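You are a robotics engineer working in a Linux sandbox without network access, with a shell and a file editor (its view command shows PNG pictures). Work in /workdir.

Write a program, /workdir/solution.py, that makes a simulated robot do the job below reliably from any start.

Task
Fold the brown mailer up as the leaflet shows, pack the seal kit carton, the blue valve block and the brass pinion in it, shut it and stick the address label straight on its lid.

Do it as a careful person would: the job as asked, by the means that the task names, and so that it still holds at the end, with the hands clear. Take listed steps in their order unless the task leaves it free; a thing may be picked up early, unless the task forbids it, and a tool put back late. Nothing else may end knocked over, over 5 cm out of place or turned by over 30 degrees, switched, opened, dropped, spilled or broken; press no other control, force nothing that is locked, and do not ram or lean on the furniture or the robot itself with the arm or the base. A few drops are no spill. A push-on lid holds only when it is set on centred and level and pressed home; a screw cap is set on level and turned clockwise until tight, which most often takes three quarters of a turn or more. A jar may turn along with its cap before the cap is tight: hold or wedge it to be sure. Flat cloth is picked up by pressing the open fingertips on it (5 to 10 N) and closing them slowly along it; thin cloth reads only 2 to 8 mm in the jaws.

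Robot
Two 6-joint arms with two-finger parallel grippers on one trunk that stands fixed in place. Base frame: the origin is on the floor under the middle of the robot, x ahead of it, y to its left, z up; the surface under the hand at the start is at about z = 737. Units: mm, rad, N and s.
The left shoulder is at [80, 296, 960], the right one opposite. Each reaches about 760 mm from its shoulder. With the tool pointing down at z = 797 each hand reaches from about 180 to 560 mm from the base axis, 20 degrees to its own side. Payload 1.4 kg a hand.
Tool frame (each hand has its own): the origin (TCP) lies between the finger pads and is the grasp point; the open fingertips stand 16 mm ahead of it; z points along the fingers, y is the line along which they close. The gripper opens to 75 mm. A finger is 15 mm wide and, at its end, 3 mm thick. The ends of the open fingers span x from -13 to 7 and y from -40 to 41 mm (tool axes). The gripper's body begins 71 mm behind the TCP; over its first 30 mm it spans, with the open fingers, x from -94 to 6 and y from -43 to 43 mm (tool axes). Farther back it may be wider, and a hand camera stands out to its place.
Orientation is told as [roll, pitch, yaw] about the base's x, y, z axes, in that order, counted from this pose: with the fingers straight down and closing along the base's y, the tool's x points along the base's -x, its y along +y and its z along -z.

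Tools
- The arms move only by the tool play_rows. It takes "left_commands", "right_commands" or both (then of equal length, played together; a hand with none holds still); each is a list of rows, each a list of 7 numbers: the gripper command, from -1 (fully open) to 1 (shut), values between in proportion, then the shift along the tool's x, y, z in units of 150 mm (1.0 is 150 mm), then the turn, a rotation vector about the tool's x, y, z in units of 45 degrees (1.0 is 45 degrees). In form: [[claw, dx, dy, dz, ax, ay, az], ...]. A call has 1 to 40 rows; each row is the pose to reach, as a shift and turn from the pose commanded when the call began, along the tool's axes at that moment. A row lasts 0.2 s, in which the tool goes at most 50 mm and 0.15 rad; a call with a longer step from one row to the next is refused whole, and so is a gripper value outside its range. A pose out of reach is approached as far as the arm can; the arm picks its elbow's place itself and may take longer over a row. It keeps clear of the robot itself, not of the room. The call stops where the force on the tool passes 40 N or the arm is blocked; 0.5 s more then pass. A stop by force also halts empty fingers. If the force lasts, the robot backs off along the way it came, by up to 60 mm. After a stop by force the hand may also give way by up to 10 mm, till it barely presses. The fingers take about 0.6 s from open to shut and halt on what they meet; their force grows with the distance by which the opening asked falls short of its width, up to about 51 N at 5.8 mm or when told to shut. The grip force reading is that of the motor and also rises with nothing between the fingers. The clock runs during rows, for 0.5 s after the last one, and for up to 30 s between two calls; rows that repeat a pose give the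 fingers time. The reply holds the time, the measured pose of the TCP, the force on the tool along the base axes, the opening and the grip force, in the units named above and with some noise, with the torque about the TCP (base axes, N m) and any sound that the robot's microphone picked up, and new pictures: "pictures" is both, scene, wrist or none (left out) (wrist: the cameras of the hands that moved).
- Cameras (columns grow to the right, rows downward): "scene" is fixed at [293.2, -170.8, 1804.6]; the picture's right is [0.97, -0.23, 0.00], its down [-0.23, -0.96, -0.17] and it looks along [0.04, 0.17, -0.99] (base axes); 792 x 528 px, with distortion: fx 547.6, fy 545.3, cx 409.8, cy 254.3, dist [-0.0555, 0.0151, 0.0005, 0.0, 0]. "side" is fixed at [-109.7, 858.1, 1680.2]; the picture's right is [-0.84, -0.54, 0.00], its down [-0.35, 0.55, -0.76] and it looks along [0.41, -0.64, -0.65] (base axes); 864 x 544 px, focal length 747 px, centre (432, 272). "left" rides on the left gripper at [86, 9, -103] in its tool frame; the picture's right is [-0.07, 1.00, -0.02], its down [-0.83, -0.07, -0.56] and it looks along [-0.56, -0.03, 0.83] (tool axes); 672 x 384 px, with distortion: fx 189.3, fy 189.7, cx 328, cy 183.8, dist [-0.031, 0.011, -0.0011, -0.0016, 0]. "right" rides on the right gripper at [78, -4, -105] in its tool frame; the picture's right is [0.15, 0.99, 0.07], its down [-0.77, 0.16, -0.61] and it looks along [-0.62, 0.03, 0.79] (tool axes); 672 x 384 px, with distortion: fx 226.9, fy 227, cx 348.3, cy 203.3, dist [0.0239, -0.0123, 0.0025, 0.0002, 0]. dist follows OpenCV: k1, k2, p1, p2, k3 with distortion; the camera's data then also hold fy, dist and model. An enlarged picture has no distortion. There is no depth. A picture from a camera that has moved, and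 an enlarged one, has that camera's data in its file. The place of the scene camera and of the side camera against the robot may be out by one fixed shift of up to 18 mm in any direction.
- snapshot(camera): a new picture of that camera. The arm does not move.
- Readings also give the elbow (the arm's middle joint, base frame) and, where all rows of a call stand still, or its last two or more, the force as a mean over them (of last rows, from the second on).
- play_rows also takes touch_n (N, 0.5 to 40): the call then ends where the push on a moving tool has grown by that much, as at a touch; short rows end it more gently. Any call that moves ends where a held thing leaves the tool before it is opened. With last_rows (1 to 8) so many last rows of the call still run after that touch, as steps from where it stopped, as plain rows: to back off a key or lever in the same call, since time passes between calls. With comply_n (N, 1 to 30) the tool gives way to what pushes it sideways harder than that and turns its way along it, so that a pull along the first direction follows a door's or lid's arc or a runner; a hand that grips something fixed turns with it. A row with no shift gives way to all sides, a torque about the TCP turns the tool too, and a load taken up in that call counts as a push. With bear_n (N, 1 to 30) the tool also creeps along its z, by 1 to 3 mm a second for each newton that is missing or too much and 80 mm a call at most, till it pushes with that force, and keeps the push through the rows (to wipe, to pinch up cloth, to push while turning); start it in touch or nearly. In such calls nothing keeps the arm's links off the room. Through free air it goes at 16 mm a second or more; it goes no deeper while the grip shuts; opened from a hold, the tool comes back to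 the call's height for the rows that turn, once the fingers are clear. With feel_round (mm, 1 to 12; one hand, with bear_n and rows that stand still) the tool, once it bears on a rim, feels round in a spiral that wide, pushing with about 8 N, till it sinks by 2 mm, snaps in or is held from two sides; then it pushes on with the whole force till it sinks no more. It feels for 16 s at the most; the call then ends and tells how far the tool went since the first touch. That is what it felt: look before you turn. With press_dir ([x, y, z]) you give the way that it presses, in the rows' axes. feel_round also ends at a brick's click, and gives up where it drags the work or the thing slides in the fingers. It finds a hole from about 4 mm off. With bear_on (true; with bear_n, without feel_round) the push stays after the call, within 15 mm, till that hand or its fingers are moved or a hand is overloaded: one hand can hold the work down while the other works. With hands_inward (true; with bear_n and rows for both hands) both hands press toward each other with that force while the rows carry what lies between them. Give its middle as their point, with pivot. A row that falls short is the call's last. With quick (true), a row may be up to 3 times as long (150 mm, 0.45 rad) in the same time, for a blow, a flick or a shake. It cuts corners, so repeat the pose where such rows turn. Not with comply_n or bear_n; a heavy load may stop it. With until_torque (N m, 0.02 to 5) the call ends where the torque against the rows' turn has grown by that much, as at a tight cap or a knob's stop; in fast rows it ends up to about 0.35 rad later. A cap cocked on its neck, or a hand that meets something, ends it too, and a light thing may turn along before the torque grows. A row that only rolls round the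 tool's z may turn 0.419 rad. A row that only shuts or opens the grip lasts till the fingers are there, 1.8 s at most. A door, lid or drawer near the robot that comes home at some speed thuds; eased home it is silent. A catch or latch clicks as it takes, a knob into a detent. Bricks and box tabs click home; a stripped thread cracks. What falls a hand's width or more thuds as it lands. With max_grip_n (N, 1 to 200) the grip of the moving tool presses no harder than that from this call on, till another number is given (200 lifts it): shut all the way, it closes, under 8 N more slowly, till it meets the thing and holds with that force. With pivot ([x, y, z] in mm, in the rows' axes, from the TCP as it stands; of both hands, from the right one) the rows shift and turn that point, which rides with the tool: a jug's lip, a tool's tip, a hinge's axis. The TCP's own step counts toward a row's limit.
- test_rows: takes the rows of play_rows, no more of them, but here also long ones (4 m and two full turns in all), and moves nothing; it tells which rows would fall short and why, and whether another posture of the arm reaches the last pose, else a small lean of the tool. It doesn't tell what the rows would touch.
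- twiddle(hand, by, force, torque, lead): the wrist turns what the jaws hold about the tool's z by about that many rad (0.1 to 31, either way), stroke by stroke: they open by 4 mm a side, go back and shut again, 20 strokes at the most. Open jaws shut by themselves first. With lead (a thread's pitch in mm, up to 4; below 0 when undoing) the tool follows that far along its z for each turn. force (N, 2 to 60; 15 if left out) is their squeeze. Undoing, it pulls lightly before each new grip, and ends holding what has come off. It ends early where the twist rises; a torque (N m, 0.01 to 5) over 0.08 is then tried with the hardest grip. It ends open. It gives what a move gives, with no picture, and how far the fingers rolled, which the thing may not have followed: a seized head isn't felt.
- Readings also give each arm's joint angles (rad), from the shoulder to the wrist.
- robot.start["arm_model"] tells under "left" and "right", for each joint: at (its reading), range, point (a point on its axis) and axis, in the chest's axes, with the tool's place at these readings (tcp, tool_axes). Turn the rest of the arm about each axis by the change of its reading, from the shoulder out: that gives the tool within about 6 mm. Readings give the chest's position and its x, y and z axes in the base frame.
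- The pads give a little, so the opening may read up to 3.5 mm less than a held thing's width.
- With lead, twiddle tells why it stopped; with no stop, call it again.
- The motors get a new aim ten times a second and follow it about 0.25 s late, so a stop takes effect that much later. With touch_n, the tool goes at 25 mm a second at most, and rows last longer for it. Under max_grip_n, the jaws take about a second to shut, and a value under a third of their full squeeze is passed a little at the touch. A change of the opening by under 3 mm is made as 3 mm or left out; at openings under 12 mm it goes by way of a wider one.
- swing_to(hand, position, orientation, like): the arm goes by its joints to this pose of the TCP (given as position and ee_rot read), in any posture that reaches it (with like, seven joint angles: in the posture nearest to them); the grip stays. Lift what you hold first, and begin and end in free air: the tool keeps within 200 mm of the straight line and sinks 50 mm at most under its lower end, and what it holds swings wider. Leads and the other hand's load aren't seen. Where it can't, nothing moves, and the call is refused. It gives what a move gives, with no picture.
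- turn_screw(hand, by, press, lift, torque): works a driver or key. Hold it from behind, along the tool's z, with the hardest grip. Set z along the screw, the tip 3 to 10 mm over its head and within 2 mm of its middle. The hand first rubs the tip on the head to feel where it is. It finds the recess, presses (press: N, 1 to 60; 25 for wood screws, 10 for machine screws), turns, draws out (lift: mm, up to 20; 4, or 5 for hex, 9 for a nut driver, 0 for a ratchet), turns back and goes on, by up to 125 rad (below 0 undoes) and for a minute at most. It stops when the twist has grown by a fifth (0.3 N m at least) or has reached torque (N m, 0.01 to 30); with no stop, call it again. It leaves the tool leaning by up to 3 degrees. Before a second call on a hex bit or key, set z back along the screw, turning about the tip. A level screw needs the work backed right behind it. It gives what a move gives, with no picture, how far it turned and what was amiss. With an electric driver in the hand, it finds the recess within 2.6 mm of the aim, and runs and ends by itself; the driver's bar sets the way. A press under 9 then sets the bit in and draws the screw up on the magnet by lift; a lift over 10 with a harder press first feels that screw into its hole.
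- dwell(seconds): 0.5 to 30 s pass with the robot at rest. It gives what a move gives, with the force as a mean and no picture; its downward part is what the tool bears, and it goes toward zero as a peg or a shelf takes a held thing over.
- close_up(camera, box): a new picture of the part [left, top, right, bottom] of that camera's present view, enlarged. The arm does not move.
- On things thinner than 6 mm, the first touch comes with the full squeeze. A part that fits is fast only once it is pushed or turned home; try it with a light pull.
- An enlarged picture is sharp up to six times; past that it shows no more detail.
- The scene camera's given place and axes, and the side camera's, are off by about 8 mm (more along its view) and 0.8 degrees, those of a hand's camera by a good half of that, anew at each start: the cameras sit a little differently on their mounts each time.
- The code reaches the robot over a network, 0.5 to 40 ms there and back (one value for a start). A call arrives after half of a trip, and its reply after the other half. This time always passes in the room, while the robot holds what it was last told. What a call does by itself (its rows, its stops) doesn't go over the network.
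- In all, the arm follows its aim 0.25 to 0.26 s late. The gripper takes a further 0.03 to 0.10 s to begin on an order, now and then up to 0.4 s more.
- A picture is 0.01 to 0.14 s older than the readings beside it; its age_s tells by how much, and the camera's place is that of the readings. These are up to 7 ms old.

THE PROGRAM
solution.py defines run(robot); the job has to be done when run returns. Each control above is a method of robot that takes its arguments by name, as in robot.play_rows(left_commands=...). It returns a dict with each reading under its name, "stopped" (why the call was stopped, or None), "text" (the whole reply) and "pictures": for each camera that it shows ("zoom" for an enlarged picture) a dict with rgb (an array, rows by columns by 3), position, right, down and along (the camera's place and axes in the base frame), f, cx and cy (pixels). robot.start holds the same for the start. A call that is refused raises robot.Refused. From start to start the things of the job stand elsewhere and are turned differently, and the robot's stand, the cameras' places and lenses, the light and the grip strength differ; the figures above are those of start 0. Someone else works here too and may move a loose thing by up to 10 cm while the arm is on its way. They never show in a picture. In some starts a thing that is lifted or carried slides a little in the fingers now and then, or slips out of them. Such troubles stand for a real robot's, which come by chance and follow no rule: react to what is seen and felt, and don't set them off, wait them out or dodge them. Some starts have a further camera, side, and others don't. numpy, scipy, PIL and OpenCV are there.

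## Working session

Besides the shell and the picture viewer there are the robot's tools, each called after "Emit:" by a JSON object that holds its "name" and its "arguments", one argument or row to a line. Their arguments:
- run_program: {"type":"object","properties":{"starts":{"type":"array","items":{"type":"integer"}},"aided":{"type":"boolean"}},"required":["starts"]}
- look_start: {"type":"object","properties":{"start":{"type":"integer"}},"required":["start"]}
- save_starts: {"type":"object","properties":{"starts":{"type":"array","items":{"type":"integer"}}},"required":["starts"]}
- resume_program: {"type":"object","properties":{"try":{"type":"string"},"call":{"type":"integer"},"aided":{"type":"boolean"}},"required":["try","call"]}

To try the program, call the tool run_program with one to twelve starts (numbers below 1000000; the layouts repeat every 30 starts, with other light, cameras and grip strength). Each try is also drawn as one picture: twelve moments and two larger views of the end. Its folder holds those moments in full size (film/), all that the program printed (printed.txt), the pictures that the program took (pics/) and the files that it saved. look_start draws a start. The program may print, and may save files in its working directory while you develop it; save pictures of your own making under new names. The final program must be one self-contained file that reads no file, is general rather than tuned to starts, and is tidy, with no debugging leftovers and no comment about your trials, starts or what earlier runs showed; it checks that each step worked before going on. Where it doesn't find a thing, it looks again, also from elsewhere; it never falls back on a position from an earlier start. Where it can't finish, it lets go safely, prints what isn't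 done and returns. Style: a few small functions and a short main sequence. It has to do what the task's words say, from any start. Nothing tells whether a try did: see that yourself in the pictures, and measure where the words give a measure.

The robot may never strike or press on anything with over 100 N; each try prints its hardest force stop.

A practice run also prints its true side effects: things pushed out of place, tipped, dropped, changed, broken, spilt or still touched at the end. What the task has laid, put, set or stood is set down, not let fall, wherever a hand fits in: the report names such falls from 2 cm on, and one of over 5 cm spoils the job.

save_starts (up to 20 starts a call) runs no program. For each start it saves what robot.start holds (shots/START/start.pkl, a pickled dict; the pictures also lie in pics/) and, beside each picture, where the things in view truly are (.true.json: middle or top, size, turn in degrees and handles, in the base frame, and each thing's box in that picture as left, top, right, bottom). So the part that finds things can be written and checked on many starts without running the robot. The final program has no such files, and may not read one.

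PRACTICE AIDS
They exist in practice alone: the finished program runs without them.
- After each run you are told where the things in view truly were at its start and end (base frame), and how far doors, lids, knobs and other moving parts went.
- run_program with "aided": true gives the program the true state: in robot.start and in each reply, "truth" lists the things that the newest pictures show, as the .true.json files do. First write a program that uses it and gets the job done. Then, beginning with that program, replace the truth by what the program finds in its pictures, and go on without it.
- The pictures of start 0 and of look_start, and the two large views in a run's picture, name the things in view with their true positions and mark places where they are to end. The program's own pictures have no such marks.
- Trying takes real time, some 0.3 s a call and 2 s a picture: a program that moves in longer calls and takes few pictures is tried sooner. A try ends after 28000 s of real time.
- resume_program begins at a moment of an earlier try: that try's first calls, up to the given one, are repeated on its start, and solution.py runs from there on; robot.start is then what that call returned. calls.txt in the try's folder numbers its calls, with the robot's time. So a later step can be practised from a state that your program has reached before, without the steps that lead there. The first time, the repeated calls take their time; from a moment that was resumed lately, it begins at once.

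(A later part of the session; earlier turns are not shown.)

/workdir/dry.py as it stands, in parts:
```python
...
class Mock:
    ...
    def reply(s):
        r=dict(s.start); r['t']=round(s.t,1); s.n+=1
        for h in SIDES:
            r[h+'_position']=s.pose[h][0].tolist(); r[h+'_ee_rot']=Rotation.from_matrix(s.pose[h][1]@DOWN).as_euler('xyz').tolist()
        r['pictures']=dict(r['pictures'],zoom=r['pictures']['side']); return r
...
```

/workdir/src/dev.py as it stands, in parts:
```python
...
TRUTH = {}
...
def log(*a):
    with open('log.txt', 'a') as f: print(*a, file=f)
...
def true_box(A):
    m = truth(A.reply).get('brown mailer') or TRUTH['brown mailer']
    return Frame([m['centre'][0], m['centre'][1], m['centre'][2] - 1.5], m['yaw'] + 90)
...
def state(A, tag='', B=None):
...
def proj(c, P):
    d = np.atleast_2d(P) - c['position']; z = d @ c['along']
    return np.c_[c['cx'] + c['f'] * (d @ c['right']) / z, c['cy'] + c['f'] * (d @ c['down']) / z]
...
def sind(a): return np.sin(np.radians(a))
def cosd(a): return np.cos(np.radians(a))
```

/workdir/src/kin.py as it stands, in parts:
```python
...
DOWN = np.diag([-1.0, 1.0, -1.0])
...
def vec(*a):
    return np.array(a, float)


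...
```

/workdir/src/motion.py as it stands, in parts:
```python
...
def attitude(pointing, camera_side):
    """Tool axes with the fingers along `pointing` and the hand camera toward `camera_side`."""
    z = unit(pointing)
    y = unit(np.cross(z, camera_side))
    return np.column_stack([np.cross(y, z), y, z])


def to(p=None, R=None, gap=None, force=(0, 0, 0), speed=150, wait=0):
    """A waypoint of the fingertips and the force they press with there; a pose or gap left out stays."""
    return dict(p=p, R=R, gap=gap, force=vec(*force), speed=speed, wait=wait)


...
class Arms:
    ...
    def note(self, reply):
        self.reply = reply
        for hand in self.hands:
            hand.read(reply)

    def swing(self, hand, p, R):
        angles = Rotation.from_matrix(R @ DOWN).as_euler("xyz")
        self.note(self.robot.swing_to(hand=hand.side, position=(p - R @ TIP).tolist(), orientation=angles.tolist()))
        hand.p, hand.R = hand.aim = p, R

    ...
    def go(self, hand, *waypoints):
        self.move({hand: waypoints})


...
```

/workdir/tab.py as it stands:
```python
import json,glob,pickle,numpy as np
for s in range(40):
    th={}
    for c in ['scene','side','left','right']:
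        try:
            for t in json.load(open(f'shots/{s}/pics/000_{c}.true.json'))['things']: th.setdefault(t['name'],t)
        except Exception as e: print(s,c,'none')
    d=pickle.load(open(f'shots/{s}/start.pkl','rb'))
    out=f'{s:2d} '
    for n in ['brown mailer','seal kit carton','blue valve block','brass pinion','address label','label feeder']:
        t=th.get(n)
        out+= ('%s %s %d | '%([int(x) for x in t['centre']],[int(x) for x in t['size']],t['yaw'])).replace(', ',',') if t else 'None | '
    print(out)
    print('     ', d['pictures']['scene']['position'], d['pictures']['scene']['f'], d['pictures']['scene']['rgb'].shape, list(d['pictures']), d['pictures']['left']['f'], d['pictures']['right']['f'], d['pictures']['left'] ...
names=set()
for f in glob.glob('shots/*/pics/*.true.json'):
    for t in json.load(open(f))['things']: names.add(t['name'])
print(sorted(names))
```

```bash
cd /workdir && cat exp/e3.py exp/e6.py exp/e9.py && cat dry.py geo.py
```

```text
def drag(A,G):
    L,R=A.hands; B=true_box(A)
    att={h:attitude(-Z,vec(-1,h.sign,0)) for h in A.hands}
    for h in A.hands: A.swing(h,B(0,140*h.sign,120),att[h])
    A.move({h:[to(B(0,140*h.sign,20),gap=0),to(B(0,140*h.sign,-4),speed=60)] for h in A.hands}); state(A,'press',B)
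    goal={h:G(B.local(h.at)) for h in A.hands}
    for k in range(3):
        A.move({h:[to(h.p+(goal[h]-h.at)*[1,1,0],speed=60)] for h in A.hands}); state(A,'drag',G)
    A.move({h:[to(h.at*[1,1,0]+h.p*Z),to(h.at+40*Z)] for h in A.hands}); state(A,'up',G)

def run(robot):
    A=Arms(robot); L,R=A.hands
    B=true_box(A); z0=B.origin[2]
    c=robot.start['pictures']['scene']; p=vec(640,100,990); v=unit(p-vec(100,0,0)-c['position'])
    zt=unit(X-v*(v@X))
    for i,(cs,gap) in enumerate([(v,75),(v,0),(np.cross(zt,v),0)]):
        A.swing(L,p,attitude(zt,cs)); A.go(L,to(gap=gap,wait=3))
        u=proj(c,p-zt*110)[0]
        z=robot.close_up(camera='scene',box=[int(u[0]-130),int(u[1]-90),int(u[0]+130),int(u[1]+90)])['pictures']['zoom']
        ax=L.axes[:,1] if i<2 else L.axes[:,0]
        g=np.mgrid[-130:130:0.5,-270:20:0.5]; P=L.at+g[0].reshape(-1,1)*ax+g[1].reshape(-1,1)*L.axes[:,2]
        uv=proj(z,P).reshape(g[0].shape+(2,)).astype(np.float32)
        im=cv2.remap(z['rgb'][:,:,::-1],uv[...,0],uv[...,1],1); im=(255*(im/255.)**.6).astype(np.uint8)
        for k in range(20,520,40): cv2.line(im,(0,k),(600,k),(0,0,255) if k==260 else (0,200,200),1)
        for k in range(20,580,40): cv2.line(im,(k,0),(k,600),(0,0,255) if k==540 else (0,200,200),1)
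        cv2.imwrite(f'g{i}.png',im)
    drag(A,Frame([390,0,z0],0))
    B=true_box(A)
    RL=attitude(vec(0,-np.sin(.5),-np.cos(.5)),-X)
    A.move({R:[to(B(30,-60,40)),to(B(30,-60,-22),speed=80)],L:[to(B(-95,180,40),B.R@RL),to(B(-95,180,-4),speed=60)]}); state(A,'hold',B)
    A.go(L,to(B(-95,150,-3),speed=30)); state(A,'edge',B)
    def arc(a,r): return B(-95,105+3+r*np.cos(np.radians(a)),r*np.sin(np.radians(a)))
    for a in (15,30,45):
        A.go(L,to(arc(a,42),speed=30)); state(A,f'a{a}',B)
    robot.snapshot(camera='left')
    A.go(L,to(B(-95,110,38),B.R@DOWN,speed=60)); state(A,'90',B)
    A.go(L,to(B(-95,180,38))); state(A,'rel',B)
    A.go(L,to(B(-95,110,45)),to(B(-95,70,38),speed=60)); state(A,'135',B)
    A.go(L,to(B(-95,110,50)),to(B(-95,180,50))); state(A,'rel',B)
    A.note(robot.dwell(seconds=5)); state(A,'5s',B)
    RF=attitude(vec(.25,0,-1),Y)
    A.go(L,to(B(-150,180,60),B.R@RF),to(B(-155,80,40)),to(B(-155,80,-4),speed=60)); state(A,'fw',B)
    A.go(L,to(B(-120,80,-3),speed=30)); state(A,'edge',B)
    def arc(a,r): return B(-66.5-3-r*np.cos(np.radians(a)),80,r*np.sin(np.radians(a)))
    for a in (15,30,45):
        A.go(L,to(arc(a,52),speed=30)); state(A,f'a{a}',B)
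    robot.snapshot(camera='left')
    A.go(L,to(B(-71,80,48),B.R@attitude(-Z,Y),speed=60)); state(A,'90',B)
    A.go(L,to(B(-150,80,48))); state(A,'rel',B)
    A.go(L,to(B(-71,80,55)),to(B(-30,80,48),speed=60)); state(A,'130',B)
    A.go(L,to(B(-71,80,60)),to(B(-150,80,60))); state(A,'rel',B)
    A.note(robot.dwell(seconds=5)); state(A,'5s',B)
    shot(A,B(-60,50,30),200,tag='rel')

def lift(A,h,hinge,out,length,cam,tilt=12,gap=60,push=6,upto=45,tag=''):
    R=attitude(-out*sind(tilt)-Z*cosd(tilt),cam); off=R[:,1]*np.sign(R[:,1]@out)*gap/2
    A.go(h,to(hinge+out*(length+10)+20*Z-off,R,gap),to(hinge+out*(length+10)-off,force=-4*Z,speed=60))
    z=(h.at+off-hinge)[2]
    A.go(h,to(hinge+out*length+z*Z-off,force=-out*push-2.5*Z,speed=40)); r=(h.at+off-hinge)@out; log('  edge at',round(r,1),'z',round(z,1),round((h.at+off-hinge)[2],1))
    A.go(h,*[to(hinge+r*(out*cosd(a)+Z*sind(a))+Z*z-off,force=-push*(out*cosd(a)+Z*sind(a))+1*(Z*cosd(a)-out*sind(a)),speed=40) for a in np.linspace(5,upto,5)]); state(A,tag+' lift')

def main(A):
    L,R=A.hands; robot=A.robot
    B=true_box(A)
    A.swing(R,B(-40,-80,100),attitude(vec(0,.3,-1),vec(-1,-1,0)))
    A.go(R,to(B(-40,-80,20),gap=0),to(B(-40,-80,3),force=-18*Z,speed=60))
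    A.swing(L,B(-90,180,100),DOWN)
    lift(A,L,B(-90,105,0),B.R@Y,66,-B.R@X,tag='ear')
    A.go(L,to(B(-90,190,80))); state(A,'rel',B)
    T=lambda t:B.R@attitude(vec(0,-sind(t),-cosd(t)),-X)
    A.go(L,to(B(-90,185,8),T(45),0),to(B(-90,150,8)),to(B(-90,135,30),speed=60)); state(A,'60',B)
    assert TRUTH['brown mailer left front ear']['now']>10
    A.go(L,to(B(-90,180,25))); state(A,'rel',B)
    A.go(L,to(B(-90,180,10)),to(B(-90,140,20)),to(B(-90,105,40),speed=60)); state(A,'90',B)
    A.go(L,to(B(-90,180,35))); state(A,'rel',B)
    A.note(robot.dwell(seconds=3)); state(A,'3s',B)
    A.go(L,to(B(-90,150,25)),to(B(-90,108,40)),to(B(-90,80,40),speed=60)); state(A,'120',B)
    A.go(L,to(B(-90,112,45)),to(B(-90,170,45))); state(A,'rel',B)
    A.go(L,to(B(-90,108,40)),to(B(-90,80,40),speed=60)); state(A,'120',B)
    A.note(robot.dwell(seconds=3)); state(A,'3s',B)
    A.go(L,to(B(-90,112,45)),to(B(-90,170,45))); state(A,'rel',B)
    A.go(L,to(B(-90,108,40)),to(B(-90,80,40),speed=60),to(B(-90,65,15),speed=60)); state(A,'150',B)
    A.go(L,to(B(-90,85,40)),to(B(-90,112,45)),to(B(-90,170,45))); state(A,'rel',B)
    A.go(L,to(B(-90,180,100)),to(B(0,280,100)))
    B=true_box(A)
    lift(A,L,B(0,108,0),B.R@Y,152,-B.R@X,tag='side',upto=30)
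    shot(A,B(0,150,30),200,tag='side')
    A.go(L,to(B(0,280,110))); state(A,'rel',B)

def main(A):
    L,R=A.hands; robot=A.robot
    B=true_box(A)
    A.swing(R,B(28,-75,100),B.R@attitude(vec(0,.5,-1),vec(-1,-.3,0)))
    A.go(R,to(B(28,-75,20),gap=0),to(B(28,-75,3),force=-15*Z,speed=60))
    h=L; hinge=B(-66.5,65,0); out=-B.R@X; tilt=12; gap=50; push=6; length=75
    Rr=attitude(-out*sind(tilt)-Z*cosd(tilt),B.R@Y); off=Rr[:,1]*np.sign(Rr[:,1]@out)*gap/2
    A.swing(L,hinge+120*Z,Rr)
    A.go(h,to(hinge+out*(length+10)+20*Z-off,Rr,gap),to(hinge+out*(length+10)-off,force=-4*Z,speed=60))
    z=(h.at+off-hinge)[2]
    A.go(h,to(hinge+out*length+z*Z-off,force=-out*push-2.5*Z,speed=40)); r=(h.at+off-hinge)@out; log('  edge at',round(r,1),'z',round(z,1),round((h.at+off-hinge)[2],1))
    def W(a,r,fr=0,ft=0,speed=60): 
        u=out*cosd(a)+Z*sind(a); t=Z*cosd(a)-out*sind(a)
        return to(hinge+r*u+Z*z-off,force=-fr*u+ft*t,speed=speed)
    A.go(h,*[W(a,r,push,1.5,40) for a in np.linspace(5,45,5)]); state(A,'lift',B)
    A.go(h,W(60,62,2,1.5),W(75,55,0,1.5),W(90,52,0,1.5)); state(A,'90',B)
    for hold in (0,3,6,20):
        A.go(h,W(90,52,0,1.5),W(110,52,0,1.5),W(130,52,0,1.5)); state(A,'130',B)
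        if hold: A.note(robot.dwell(seconds=hold)); state(A,f'held {hold}',B)
        A.go(h,*[W(a,54,speed=120) for a in (110,90,70,45)]); state(A,'rel',B)
    A.go(h,*[W(a,52,0,2) for a in (90,110,130,150,170)]); state(A,'170',B)
    shot(A,B(0,0,30),200,tag='170')
    A.go(h,*[W(a,54,speed=120) for a in (150,130,110,90,70,45)]); state(A,'rel',B)
    A.note(robot.dwell(seconds=8)); state(A,'later',B)
"""Kinematic dry run of solution.py against a saved start (no physics)."""
import sys,pickle,json,glob,os,runpy,numpy as np
from scipy.spatial.transform import Rotation
exec(open('/workdir/src/kin.py').read())
class Mock:
    class Refused(Exception): pass
    def __init__(s,n,box=None):
        s.start=pickle.load(open(f'/workdir/shots/{n}/start.pkl','rb'))
        s.start['truth']=json.load(open(f'/workdir/shots/{n}/pics/000_scene.true.json'))['things']
        if box: s.start['truth'][0]['centre'][:2]=box[:2]; s.start['truth'][0]['yaw']=box[2]-90
        s.pose={h:(np.array(s.start[h+'_position']),Rotation.from_euler('xyz',s.start[h+'_ee_rot']).as_matrix()@DOWN) for h in SIDES}
        s.t=0; s.n=0; s.said=set(); s.gap={h:75 for h in SIDES}
    def check(s,h):
        import traceback
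        q=joints(h,*s.pose[h]); msg=None
        if q is None: msg='too far'
        else:
            m=np.minimum(q-JOINT_RANGE[:,0],JOINT_RANGE[:,1]-q)
            if m.min()<0.02: msg=f'joint {m.argmin()+1}'
        if msg is None and 'selfhit' in G: msg=G['selfhit'](s.pose,s.gap,h)
        if msg and (s.n,h) not in s.said:
            s.said.add((s.n,h)); print('!!',s.n,h,msg,np.round(s.pose[h][0]),[f'{f.name}:{f.lineno}' for f in traceback.extract_stack() if 'solution' in f.filename and f.name not in('go','move')])
    def reply(s):
        r=dict(s.start); r['t']=round(s.t,1); s.n+=1
        for h in SIDES:
            r[h+'_position']=s.pose[h][0].tolist(); r[h+'_ee_rot']=Rotation.from_matrix(s.pose[h][1]@DOWN).as_euler('xyz').tolist()
        r['pictures']=dict(r['pictures'],zoom=r['pictures']['side']); return r
    def swing_to(s,hand,position,orientation,**k):
        s.pose[hand]=(np.array(position),Rotation.from_euler('xyz',orientation).as_matrix()@DOWN); s.check(hand); s.t+=1.2; return s.reply()
    def play_rows(s,**k):
        p0=dict(s.pose); hs=[h for h in SIDES if h+'_commands' in k]
        for i in range(len(k[hs[0]+'_commands'])):
            for h in hs:
                r=np.array(k[h+'_commands'][i]); p,R=p0[h]; new=(p+R@r[1:4]*150,R@Rotation.from_rotvec(r[4:]*np.pi/4).as_matrix())
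                if np.linalg.norm(new[0]-s.pose[h][0])>50: print('!! step',s.n)
                s.pose[h]=new; s.gap[h]=(1-r[0])*37.5
            for h in hs: s.check(h)
            s.t+=.2
        s.t+=.5; return s.reply()
    def __getattr__(s,n): return lambda **k: s.reply()
G={}
if os.path.exists('/workdir/geo.py'): G=runpy.run_path('/workdir/geo.py')
os.makedirs('/tmp/dry',exist_ok=True); os.chdir('/tmp/dry'); os.system('rm -f /tmp/dry/*')
m=Mock(int(sys.argv[1]),[float(x) for x in sys.argv[2:5]])
runpy.run_path('/workdir/solution.py')['run'](m); print('dry ok: t',round(m.t),'calls',m.n)
exec(open('/workdir/src/kin.py').read()); TIP=vec(-2,0,16)
from scipy.spatial import cKDTree
def boxpts(lo,hi,s=6):
    g=[np.linspace(a,b,max(2,int((b-a)/s)+2)) for a,b in zip(lo,hi)]
    P=np.stack(np.meshgrid(*g,indexing='ij'),-1).reshape(-1,3)
    return P[(np.isclose(P,lo)|np.isclose(P,hi)).any(1)]
def cyl(a,b,r,s=8):
    w=unit(b-a); u=unit(np.cross(w,[.3,.5,.8])); v=np.cross(w,u); n=int(2*np.pi*r/s)
    ring=np.array([np.cos(t)*u+np.sin(t)*v for t in np.arange(n)*2*np.pi/n])
    return np.vstack([a+(b-a)*t+r*ring for t in np.linspace(0,1,int(np.linalg.norm(b-a)/s)+2)]+[e+r*k*ring[::2] for e in (a,b) for k in (.3,.65)])
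def fingers(gap):
    P=[]
    for d in np.r_[0:30:3,30:83:4]:
        x0=np.interp(d,[0,50,60,68,82],[-7,-54,-70,-96,-96]); t=np.interp(d,[0,28,72,82],[2,7,26,26])
        for x in np.linspace(x0,6,int((6-x0)/5)+2):
            for y in ((0,t/2,t) if x in(x0,6) else (0,t)): P+=[[x,s*(gap/2+y),16-d] for s in(1,-1)]
    return np.array(P)
BODY=np.vstack([boxpts([-96,-44,-91],[6,44,-66]),boxpts([-96,-16,-112],[-74,16,-90]),cyl(vec(-44,0,-90),vec(-44,0,-196),30),
   cyl(vec(-14,0,-127),vec(80,0,-122),6,6),vec(94,0,-120)+boxpts([-12]*3,[12]*3)@rot(Y,38).T])
_f={}
def hand(p,R,gap):
    g=round(gap)
    if g not in _f: _f[g]=np.vstack([fingers(g),BODY])
    return p+_f[g]@R.T
def arm(side,p,R,gap=0):
    q=joints(side,p,R)
    if q is None: return hand(p,R,gap)
    P,A=chain(side,q); j5=P[4]; j4=P[3]; f=unit(P[3]-P[2]); up=np.cross(f,A[1])
    return np.vstack([hand(p,R,gap),cyl(j5+A[4]*25,j5+A[4]*94,34),cyl(j5+A[4]*58,j4+A[4]*40,26),cyl(j4-A[1]*36,j4+A[1]*36,32),cyl(j4,P[2]+up*55+f*40,33,12),cyl(P[2]-A[1]*48,P[2]+A[1]*48,38,12),cyl(P[1],P[2],36,14)])
def selfhit(pose,gap,h):
    o='left' if h=='right' else 'right'; a=arm(h,*pose[h],gap[h])
    if bodydist(a)<BM: return 'BODY'
    if np.linalg.norm(pose[h][0]-pose[o][0])<380:
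        d=cKDTree(a).query(arm(o,*pose[o],gap[o]),distance_upper_bound=60)[0].min()
        if d<AM: return f'ARMS {d:.0f}'
def boxdist(a,lo,hi): return np.linalg.norm(np.maximum(0,np.maximum(np.array(lo)-a,a-np.array(hi))),axis=1).min()
def bodydist(a): return boxdist(a,[-100,-390,760],[143,390,853])
BM=10;AM=12
```

View /workdir/start0/pics/000_scene.png

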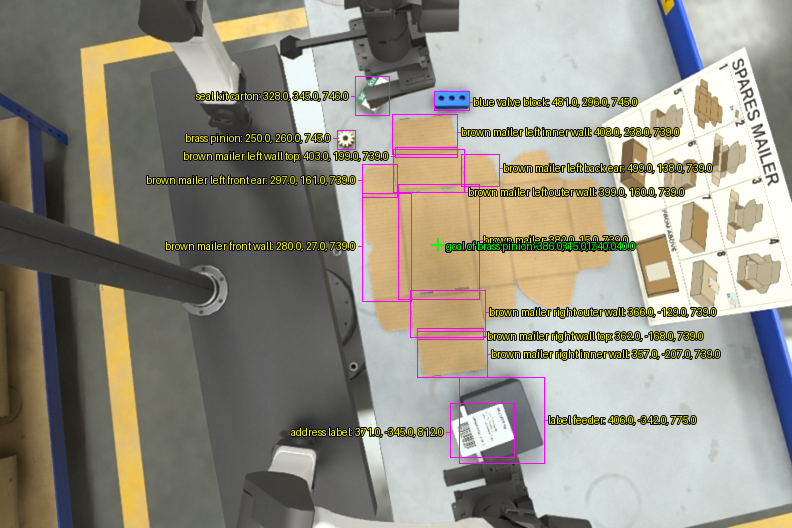

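```bash
cd /workdir && ls pics runs runs/* | head -120; python3 tab.py | head -32; cat shots/0/pics/000_scene.true.json | python3 -c "
import json,sys
d=json.load(sys.stdin)
for k,v in d.items():
    if k!='things': print(k,v)
for t in d['things'][:16]: print(t)
"
```

```text
pics:
m.png
m0.png
m1.png
m2.png

runs:
003_start0
004_start0
005_start22
006_start0
007_start0
008_start0
009_start0
010_start0
011_start0
012_start0
013_start0
014_start0
015_start0
016_start0
016_start3

runs/003_start0:
calls.txt
film
film.png
pics
printed.txt
solution.py

runs/004_start0:
calls.txt
film
film.png
pics
printed.txt
solution.py

runs/005_start22:
calls.txt
film
film.png
log.txt
pics
printed.txt
s01.jpg
s02.jpg
s03.jpg
s04.jpg
s05.jpg
s06.jpg
s07.jpg
solution.py

runs/006_start0:
film
film.png
pics
printed.txt
solution.py

runs/007_start0:
calls.txt
film
film.png
g0.png
g1.png
g2.png
log.txt
pics
printed.txt
solution.py

runs/008_start0:
calls.txt
film
film.png
log.txt
pics
printed.txt
s01.jpg
s02.jpg
s03.jpg
s04.jpg
s05.jpg
s06.jpg
s07.jpg
s08.jpg
solution.py

runs/009_start0:
calls.txt
film
film.png
log.txt
pics
printed.txt
s01.jpg
solution.py

runs/010_start0:
calls.txt
film
film.png
log.txt
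pics
printed.txt
s01.jpg
s02.jpg
solution.py

runs/011_start0:
calls.txt
film
film.png
log.txt
pics
printed.txt
s01.jpg
 0 [382,15,739] [216,133,3] -96 | [328,345,746] [71,46,17] 45 | [481,296,745] [71,34,16] -13 | [250,260,745] [35,35,16] 61 | [371,-345,812] [64,96,0] -84 | [406,-342,775] [120,118,75] -84 | 
      [ 293.2 -170.8 1804.6] 547.6 (528, 792, 3) ['scene', 'right', 'left', 'side'] 189.3 226.9 (384, 672, 3) [-109.7  858.1 1680.2]
 1 [401,-76,737] [216,133,3] -76 | [638,225,744] [75,48,17] 157 | [576,176,744] [68,33,16] -9 | [431,216,744] [33,33,16] -165 | [404,-449,811] [64,96,0] -86 | None | 
      [  75.1  227.4 2138.2] 694.8 (528, 792, 3) ['scene', 'right', 'left', 'side'] 187.6 185.3 (384, 672, 3) [   -5.1 -1034.9  1605.6]
 2 [339,9,745] [216,133,3] -102 | [327,343,751] [75,48,15] 134 | [507,269,752] [62,30,17] -164 | [207,251,752] [35,35,17] 103 | [367,-453,818] [64,96,0] -61 | None | 
      [  99.2  -96.8 1825.9] 512.5 (528, 792, 3) ['scene', 'right', 'left', 'side'] 254.3 193.7 (384, 672, 3) [ 204.4 -728.6 1501.6]
 3 [394,-4,733] [216,133,3] -103 | [384,300,739] [66,42,16] 130 | [489,300,739] [63,31,16] -113 | [561,246,740] [34,34,17] -145 | [455,-440,806] [64,96,0] -91 | None | 
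      [ 279.8  102.1 1855.2] 437.4 (528, 792, 3) ['scene', 'right', 'left', 'side'] 178.5 199.9 (384, 672, 3) [ 349.7  833.9 1912.9]
 4 [427,-113,750] [216,133,3] -112 | [512,262,757] [74,48,17] 62 | [604,243,756] [67,33,15] -136 | [399,267,757] [34,34,17] 166 | [542,-454,823] [64,96,0] -140 | [565,-481,786] [120,118,75] -140 | 
      [ 213.1   44.6 1850.5] 500.9 (528, 792, 3) ['scene', 'right', 'left', 'side'] 204.9 190.5 (384, 672, 3) [ 199.6 -589.  1667. ]
 5 [429,-20,751] [216,133,3] -115 | [594,392,758] [75,48,17] 84 | [403,329,757] [65,32,15] -179 | [459,436,758] [33,33,17] 16 | [471,-389,824] [64,96,0] -78 | [505,-381,787] [120,118,75] -78 | 
      [ 337.8 -151.5 1890.5] 445.6 (528, 792, 3) ['scene', 'right', 'left', 'side'] 203.9 193.2 (384, 672, 3) [ 250.1  572.7 1707.7]
 6 [317,80,739] [216,133,3] -114 | [449,458,746] [73,47,17] 51 | [573,240,746] [64,31,17] 172 | [368,377,746] [34,34,16] -91 | [247,-403,813] [64,96,0] -108 | None | 
      [ 273.3  211.7 1861.8] 385.7 (528, 792, 3) ['scene', 'right', 'left', 'side'] 274.5 178.1 (384, 672, 3) [ 323.1  800.7 1495. ]
 7 [370,-35,734] [216,133,3] -100 | [682,190,741] [76,49,17] -86 | [361,331,740] [61,30,15] 4 | [291,307,741] [36,36,17] 102 | [365,-475,808] [64,96,0] -114 | None | 
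      [ 187.1 -146.4 1848.7] 417.1 (528, 792, 3) ['scene', 'right', 'left', 'side'] 224.0 190.3 (384, 672, 3) [  57.1 -765.4 1510. ]
 8 [347,216,741] [216,133,3] -86 | [601,447,747] [71,45,15] 86 | [457,568,747] [70,34,16] -110 | [258,573,747] [37,37,16] 55 | [633,-50,814] [64,96,0] -107 | None | 
      [ 265.4  -61.6 1770.1] 614.8 (528, 792, 3) ['scene', 'right', 'left', 'side'] 252.1 182.3 (384, 672, 3) [-239.7 1078.1 2200.7]
 9 [391,168,736] [216,133,3] -84 | [582,532,742] [65,42,16] 62 | [465,682,742] [66,32,15] -157 | [289,579,742] [33,33,16] 176 | [687,-192,809] [64,96,0] -45 | None | 
      [ 108.   111.4 1803.3] 627.8 (528, 792, 3) ['scene', 'right', 'left', 'side'] 209.1 217.6 (384, 672, 3) [ 404.4 -589.3 1456.8]
10 [453,-72,740] [216,133,3] -48 | [427,340,747] [67,43,15] -157 | [569,304,747] [68,33,16] 10 | [317,202,747] [37,37,17] 152 | [619,-384,814] [64,96,0] -73 | None | 
      [ 383.5  -70.3 1792.2] 491.0 (528, 792, 3) ['scene', 'right', 'left', 'side'] 202.9 198.2 (384, 672, 3) [  283.2 -1057.2  1573.8]
11 [410,33,736] [216,133,3] -107 | [727,216,743] [69,44,17] 135 | [365,267,743] [68,33,16] -28 | [548,351,743] [37,37,17] 35 | [557,-424,810] [64,96,0] -86 | None | 
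      [ 238.4  -41.  1748.5] 513.7 (528, 792, 3) ['scene', 'right', 'left', 'side'] 182.5 226.5 (384, 672, 3) [1024.8  281.5 1535.9]
12 [384,35,740] [216,133,3] -104 | [296,448,747] [70,45,16] 64 | [552,380,747] [67,32,16] -43 | [458,562,747] [34,34,16] -136 | [471,-331,814] [64,96,0] -85 | [506,-328,776] [120,118,75] -85 | 
      [ 230.7   62.7 1851.5] 556.7 (528, 792, 3) ['scene', 'right', 'left', 'side'] 229.1 191.7 (384, 672, 3) [ 858.2 -439.2 1514.4]
13 [393,132,734] [216,133,3] -92 | [435,606,741] [69,44,17] 18 | [522,374,740] [66,32,15] -59 | [489,482,741] [37,37,17] 99 | [695,-192,808] [64,96,0] -50 | None | 
      [ 380.2  108.7 1841.6] 577.0 (528, 792, 3) ['scene', 'right', 'left', 'side'] 201.5 197.5 (384, 672, 3) [ 369.8 -631.5 1365. ]
14 [363,14,742] [216,133,3] -71 | [321,329,749] [69,44,17] -116 | [248,364,749] [68,33,16] -90 | [452,252,749] [37,37,16] -105 | [494,-359,816] [64,96,0] -52 | None | 
      [ 547.1   89.2 1825.8] 433.2 (528, 792, 3) ['scene', 'right', 'left', 'side'] 226.1 182.3 (384, 672, 3) [ 104.5 -707.9 1418.5]
15 [370,93,742] [216,133,3] -89 | [642,348,748] [66,43,16] 19 | [472,306,749] [66,32,17] 133 | [411,444,748] [36,36,15] -44 | [349,-419,815] [64,96,0] -71 | None | 
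      [  51.4 -121.8 1823.9] 510.5 (528, 792, 3) ['scene', 'right', 'left', 'side'] 186.5 185.0 (384, 672, 3) [ -19.2  920.9 1773.7]
time_s 0.0
{'name': 'brown mailer', 'centre': [382.0, 15.0, 739.0], 'size': [216.0, 133.0, 3.0], 'yaw': -96.0, 'tilt': 0, 'foot_top_z': [737.0, 740.0], 'box': [398, 184, 479, 299]}
{'name': 'seal kit carton', 'centre': [328.0, 345.0, 746.0], 'size': [71.0, 46.0, 17.0], 'yaw': 45.0, 'tilt': 0, 'foot_top_z': [737.0, 754.0], 'box': [355, 76, 389, 115]}
{'name': 'brown mailer inside', 'top': [386.0, 15.0, 740.0], 'size': [172.0, 106.0], 'yaw': -96.0}
{'name': 'blue valve block', 'centre': [481.0, 296.0, 745.0], 'size': [71.0, 34.0, 16.0], 'yaw': -13.0, 'tilt': 0, 'foot_top_z': [737.0, 754.0], 'box': [434, 91, 469, 110]}
{'name': 'brass pinion', 'centre': [250.0, 260.0, 745.0], 'size': [35.0, 35.0, 16.0], 'yaw': 61.0, 'tilt': 0, 'foot_top_z': [737.0, 753.0], 'box': [337, 130, 355, 149]}
{'name': 'address label', 'centre': [371.0, -345.0, 812.0], 'size': [64.0, 96.0, 0.0], 'yaw': -84.0, 'tilt': 0, 'foot_top_z': [811.0, 813.0], 'box': [450, 403, 514, 457]}
{'name': 'label feeder', 'centre': [406.0, -342.0, 775.0], 'size': [120.0, 118.0, 75.0], 'yaw': -84.0, 'tilt': 0, 'foot_top_z': [737.0, 812.0], 'box': [459, 377, 544, 463]}
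{'name': 'brown mailer left front ear', 'centre': [297.0, 161.0, 739.0], 'handles': [[303.0, 185.0, 739.0]], 'moves': 'turns', 'axis': [0.99, -0.11, 0.0], 'pivot': [291.0, 131.0, 739.0], 'now': -0.0, 'shut_open': [90.0, 0.0], 'box': [362, 164, 397, 197]}
{'name': 'brown mailer left inner wall', 'centre': [408.0, 238.0, 739.0], 'handles': [[411.0, 266.0, 739.0]], 'moves': 'turns', 'axis': [0.99, -0.11, 0.0], 'pivot': [404.0, 202.0, 739.0], 'now': 0.0, 'shut_open': [90.0, 0.0], 'box': [392, 114, 457, 154]}
{'name': 'brown mailer left wall top', 'centre': [403.0, 199.0, 739.0], 'moves': 'turns', 'axis': [0.99, -0.11, 0.0], 'pivot': [403.0, 196.0, 739.0], 'now': 0.0, 'shut_open': [90.0, 0.0], 'box': [395, 147, 457, 157]}
{'name': 'brown mailer left outer wall', 'centre': [399.0, 160.0, 739.0], 'moves': 'turns', 'axis': [0.99, -0.11, 0.0], 'pivot': [395.0, 123.0, 739.0], 'now': 0.0, 'shut_open': [90.0, 0.0], 'box': [393, 149, 464, 192]}
{'name': 'brown mailer right inner wall', 'centre': [357.0, -207.0, 739.0], 'handles': [[354.0, -235.0, 739.0]], 'moves': 'turns', 'axis': [-0.99, 0.11, 0.0], 'pivot': [361.0, -171.0, 739.0], 'now': 0.0, 'shut_open': [90.0, 0.0], 'box': [417, 331, 487, 377]}
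{'name': 'brown mailer right wall top', 'centre': [362.0, -168.0, 739.0], 'moves': 'turns', 'axis': [-0.99, 0.11, 0.0], 'pivot': [362.0, -165.0, 739.0], 'now': 0.0, 'shut_open': [90.0, 0.0], 'box': [417, 328, 483, 339]}
{'name': 'brown mailer front wall', 'centre': [280.0, 27.0, 739.0], 'moves': 'turns', 'axis': [0.11, 0.99, 0.0], 'pivot': [316.0, 23.0, 739.0], 'now': 0.0, 'shut_open': [90.0, 0.0], 'box': [362, 193, 411, 301]}
{'name': 'brown mailer left back ear', 'centre': [499.0, 138.0, 739.0], 'handles': [[497.0, 163.0, 739.0]], 'moves': 'turns', 'axis': [0.99, -0.11, 0.0], 'pivot': [497.0, 108.0, 739.0], 'now': 0.0, 'shut_open': [90.0, 0.0], 'box': [461, 154, 499, 186]}
{'name': 'brown mailer right outer wall', 'centre': [366.0, -129.0, 739.0], 'moves': 'turns', 'axis': [-0.99, 0.11, 0.0], 'pivot': [370.0, -92.0, 739.0], 'now': -0.0, 'shut_open': [90.0, 0.0], 'box': [410, 290, 485, 337]}
```

```bash
cd /workdir && ls runs/003_start0/pics runs/004_start0/pics | head -40; cat runs/003_start0/calls.txt | cut -c1-150 | head -20; cat mont.py
```

```text
runs/003_start0/pics:
000_left.json
000_left.png
000_right.json
000_right.png
000_scene.json
000_scene.png
000_side.json
000_side.png
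001_zoom.json
001_zoom.png
002_zoom.json
002_zoom.png
003_zoom.json
003_zoom.png
004_zoom.json
004_zoom.png
005_zoom.json
005_zoom.png
006_zoom.json
006_zoom.png
007_zoom.json
007_zoom.png
008_zoom.json
008_zoom.png
009_zoom.json
009_zoom.png
010_zoom.json
010_zoom.png
011_zoom.json
011_zoom.png
012_zoom.json
012_zoom.png

runs/004_start0/pics:
000_left.json
000_left.png
000_right.json
000_right.png
000_scene.json
1 0.1 s close_up
2 0.1 s close_up
3 0.1 s close_up
4 0.1 s close_up
5 0.2 s close_up
6 0.2 s close_up
7 0.2 s close_up
8 0.2 s close_up
9 0.3 s close_up
10 0.3 s close_up
11 0.3 s close_up
12 0.3 s close_up
#!/usr/bin/env python3
import sys,cv2,numpy as np
def mont(files,out,cols,w=660,h=440):
    ims=[]
    for f in files:
        im=cv2.imread(f) if isinstance(f,str) else f
        s=min(w/im.shape[1],h/im.shape[0]); im=cv2.resize(im,None,fx=s,fy=s,interpolation=cv2.INTER_AREA if s<1 else cv2.INTER_CUBIC)
        c=np.zeros((h,w,3),np.uint8); c[:im.shape[0],:im.shape[1]]=im[:h,:w]
        if isinstance(f,str): cv2.putText(c,'/'.join(f.split('/')[-3::2]),(3,14),0,0.45,(0,255,255),1)
        ims.append(c)
    while len(ims)%cols: ims.append(np.zeros((h,w,3),np.uint8))
    cv2.imwrite(out,np.vstack([np.hstack(ims[i:i+cols]) for i in range(0,len(ims),cols)]))
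if __name__=='__main__':
    cols=int(sys.argv[1]); w=int(sys.argv[2]); mont(sys.argv[3:],'pics/m.png',cols,w,int(w*0.65))
```

```bash
cd /workdir && ./mont.py 4 480 runs/003_start0/pics/0*_zoom.png
```

```text
(no output)
```

View /workdir/pics/m.png

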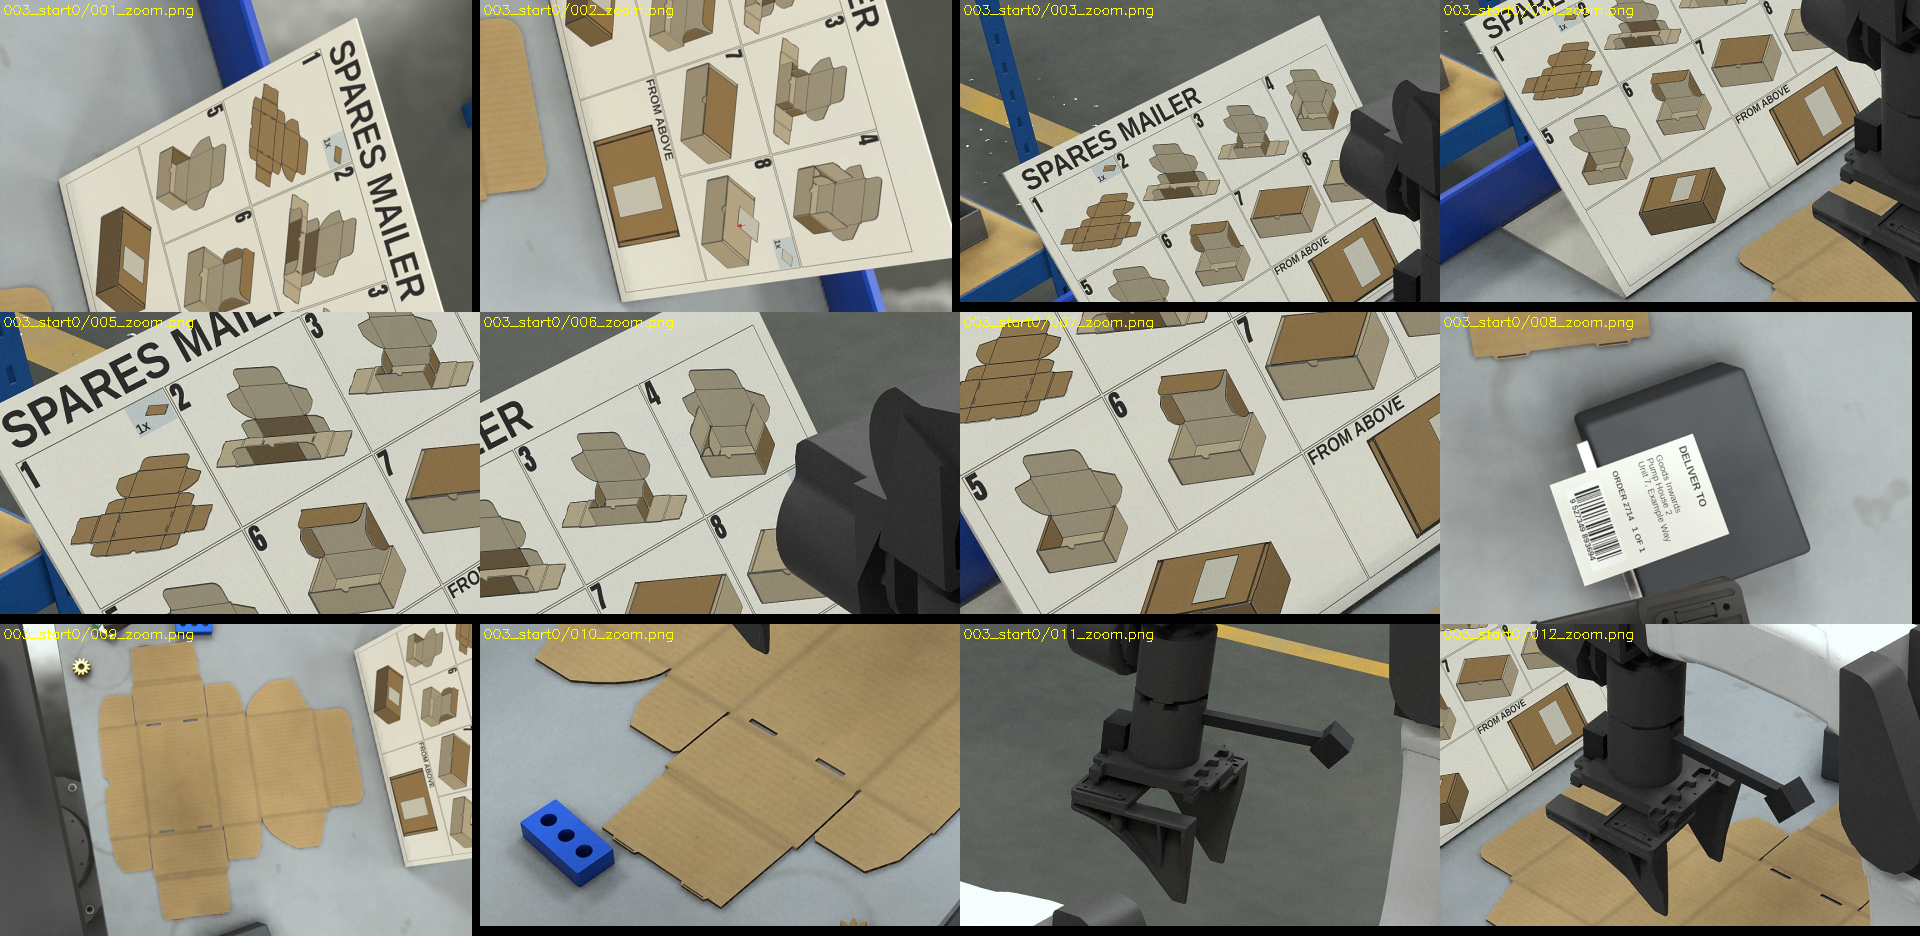

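```bash
cd /workdir && cat > exp/e10.py <<'EOF'

import pickle
def lift(A,h,hinge,out,length,cam,tilt=12,gap=60,push=6,upto=45,tag=''):
    R=attitude(-out*sind(tilt)-Z*cosd(tilt),cam); off=R[:,1]*np.sign(R[:,1]@out)*gap/2
    A.go(h,to(hinge+out*(length+10)+20*Z-off,R,gap),to(hinge+out*(length+10)-off,force=-4*Z,speed=60))
    z=(h.at+off-hinge)[2]
    A.go(h,to(hinge+out*length+z*Z-off,force=-out*push-4*Z,speed=40)); r=(h.at+off-hinge)@out; log('  edge at',round(r,1),'z',round(z,1),round((h.at+off-hinge)[2],1))
    A.go(h,*[to(hinge+r*(out*cosd(a)+Z*sind(a))+Z*z-off,force=-push*(out*cosd(a)+Z*sind(a))+1*(Z*cosd(a)-out*sind(a)),speed=40) for a in np.linspace(5,upto,5)]); state(A,tag+' lift')

def main(A):
    L,R=A.hands; robot=A.robot
    B=true_box(A); data=[]
    for h in A.hands: A.swing(h,vec(260,h.sign*480,960),DOWN)
    c=robot.start['pictures']['scene']
    zs=[]
    for p,r in ((B(90,0,0),330),(B(-20,150,0),150),(B(-20,-150,0),150),(B(230,80,0),150),(B(230,-80,0),150)):
        u=proj(c,p)[0]; r=r*c['f']/((p-c['position'])@c['along']); H,W=c['rgb'].shape[:2]
        zs.append(robot.close_up(camera='scene',box=[int(max(0,u[0]-r)),int(max(0,u[1]-r)),int(min(W,u[0]+r)),int(min(H,u[1]+r))])['pictures']['zoom'])
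    for h in A.hands:
        s=h.sign
        for p,pt,cam in [((0,0,150),(0,0,-1),(-1,1,0)),((0,100,40),(0,0,-1),(-1,0,0)),((0,200,40),(0,-.2,-1),(-1,0,0)),((0,140,40),(0,-.6,-1),(-1,0,0)),((0,110,60),(0,-1.5,-1),(-1,0,0)),
                         ((100,150,40),(0,-1,-1),(-1,0,0)),((100,170,40),(0,-.2,-1),(-1,0,0)),((-100,60,40),(.2,0,-1),(0,1,0)),((-30,60,40),(.6,0,-1),(0,1,0)),((0,60,40),(0,-.5,-1),(0,1,0)),
                         ((0,0,80),(.6,0,-1),(-1,0,0)),((0,0,150),(0,0,-1),(-1,1,0))]:
            m=vec(1,s,1)
            try: A.swing(h,B(vec(*p)*m),B.R@attitude(vec(*pt)*m,vec(*cam)*m))
            except Exception as e: log('no',p,pt,str(e)[:80]); continue
            rep=robot.snapshot(camera=h.side); 
            data.append(dict(side=h.side,cam=rep['pictures'][h.side],at=h.at,axes=h.axes,p=h.p,R=h.R,q=A.reply[h.side+'_joint angles']))
        A.swing(h,vec(300,h.sign*400,960),DOWN)
    pickle.dump(dict(B=(B.origin,B.heading),zs=zs,data=data,truth=TRUTH),open('d.pkl','wb'))
    A.swing(R,B(-40,-80,100),attitude(vec(0,.3,-1),vec(-1,-1,0)))
    A.go(R,to(B(-40,-80,20),gap=0),to(B(-40,-80,3),force=-18*Z,speed=60))
    A.swing(L,B(-90,180,100),DOWN)
    lift(A,L,B(-90,105,0),B.R@Y,63,-B.R@X,tag='ear')
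    A.go(L,to(B(-90,190,80))); state(A,'rel',B)
    T=lambda t:B.R@attitude(vec(0,-sind(t),-cosd(t)),-X)
    A.go(L,to(B(-90,185,8),T(45),0),to(B(-90,150,8)),to(B(-90,135,30),speed=60)); state(A,'60',B)
    for hold in (0,0,0,3,10,30):
        A.go(L,to(B(-90,140,25)),to(B(-90,100,40),speed=60)); state(A,'90',B)
        if hold: A.note(robot.dwell(seconds=hold)); state(A,f'held {hold}',B)
        A.go(L,to(B(-90,175,30))); state(A,'rel',B)
    A.note(robot.dwell(seconds=15)); state(A,f'later',B)
EOF
./mk exp/e10.py && python3 dry.py 0 2>&1 | tail; python3 dry.py 3 | tail; cat /tmp/dry/log.txt | tail -3
```

```text
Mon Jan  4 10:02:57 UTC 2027
dry ok: t 64 calls 81
!! 17 left too far [526. 131. 783.] ['run:212', 'main:241', 'swing:131']
!! 19 left too far [528. 143. 787.] ['run:212', 'main:241', 'swing:131']
dry ok: t 64 calls 81
[held 30] 63.1  
[rel] 64.2 l=(-90,175,30 e 0,0,0)F-0,-0,0 
[later] 64.2  
```

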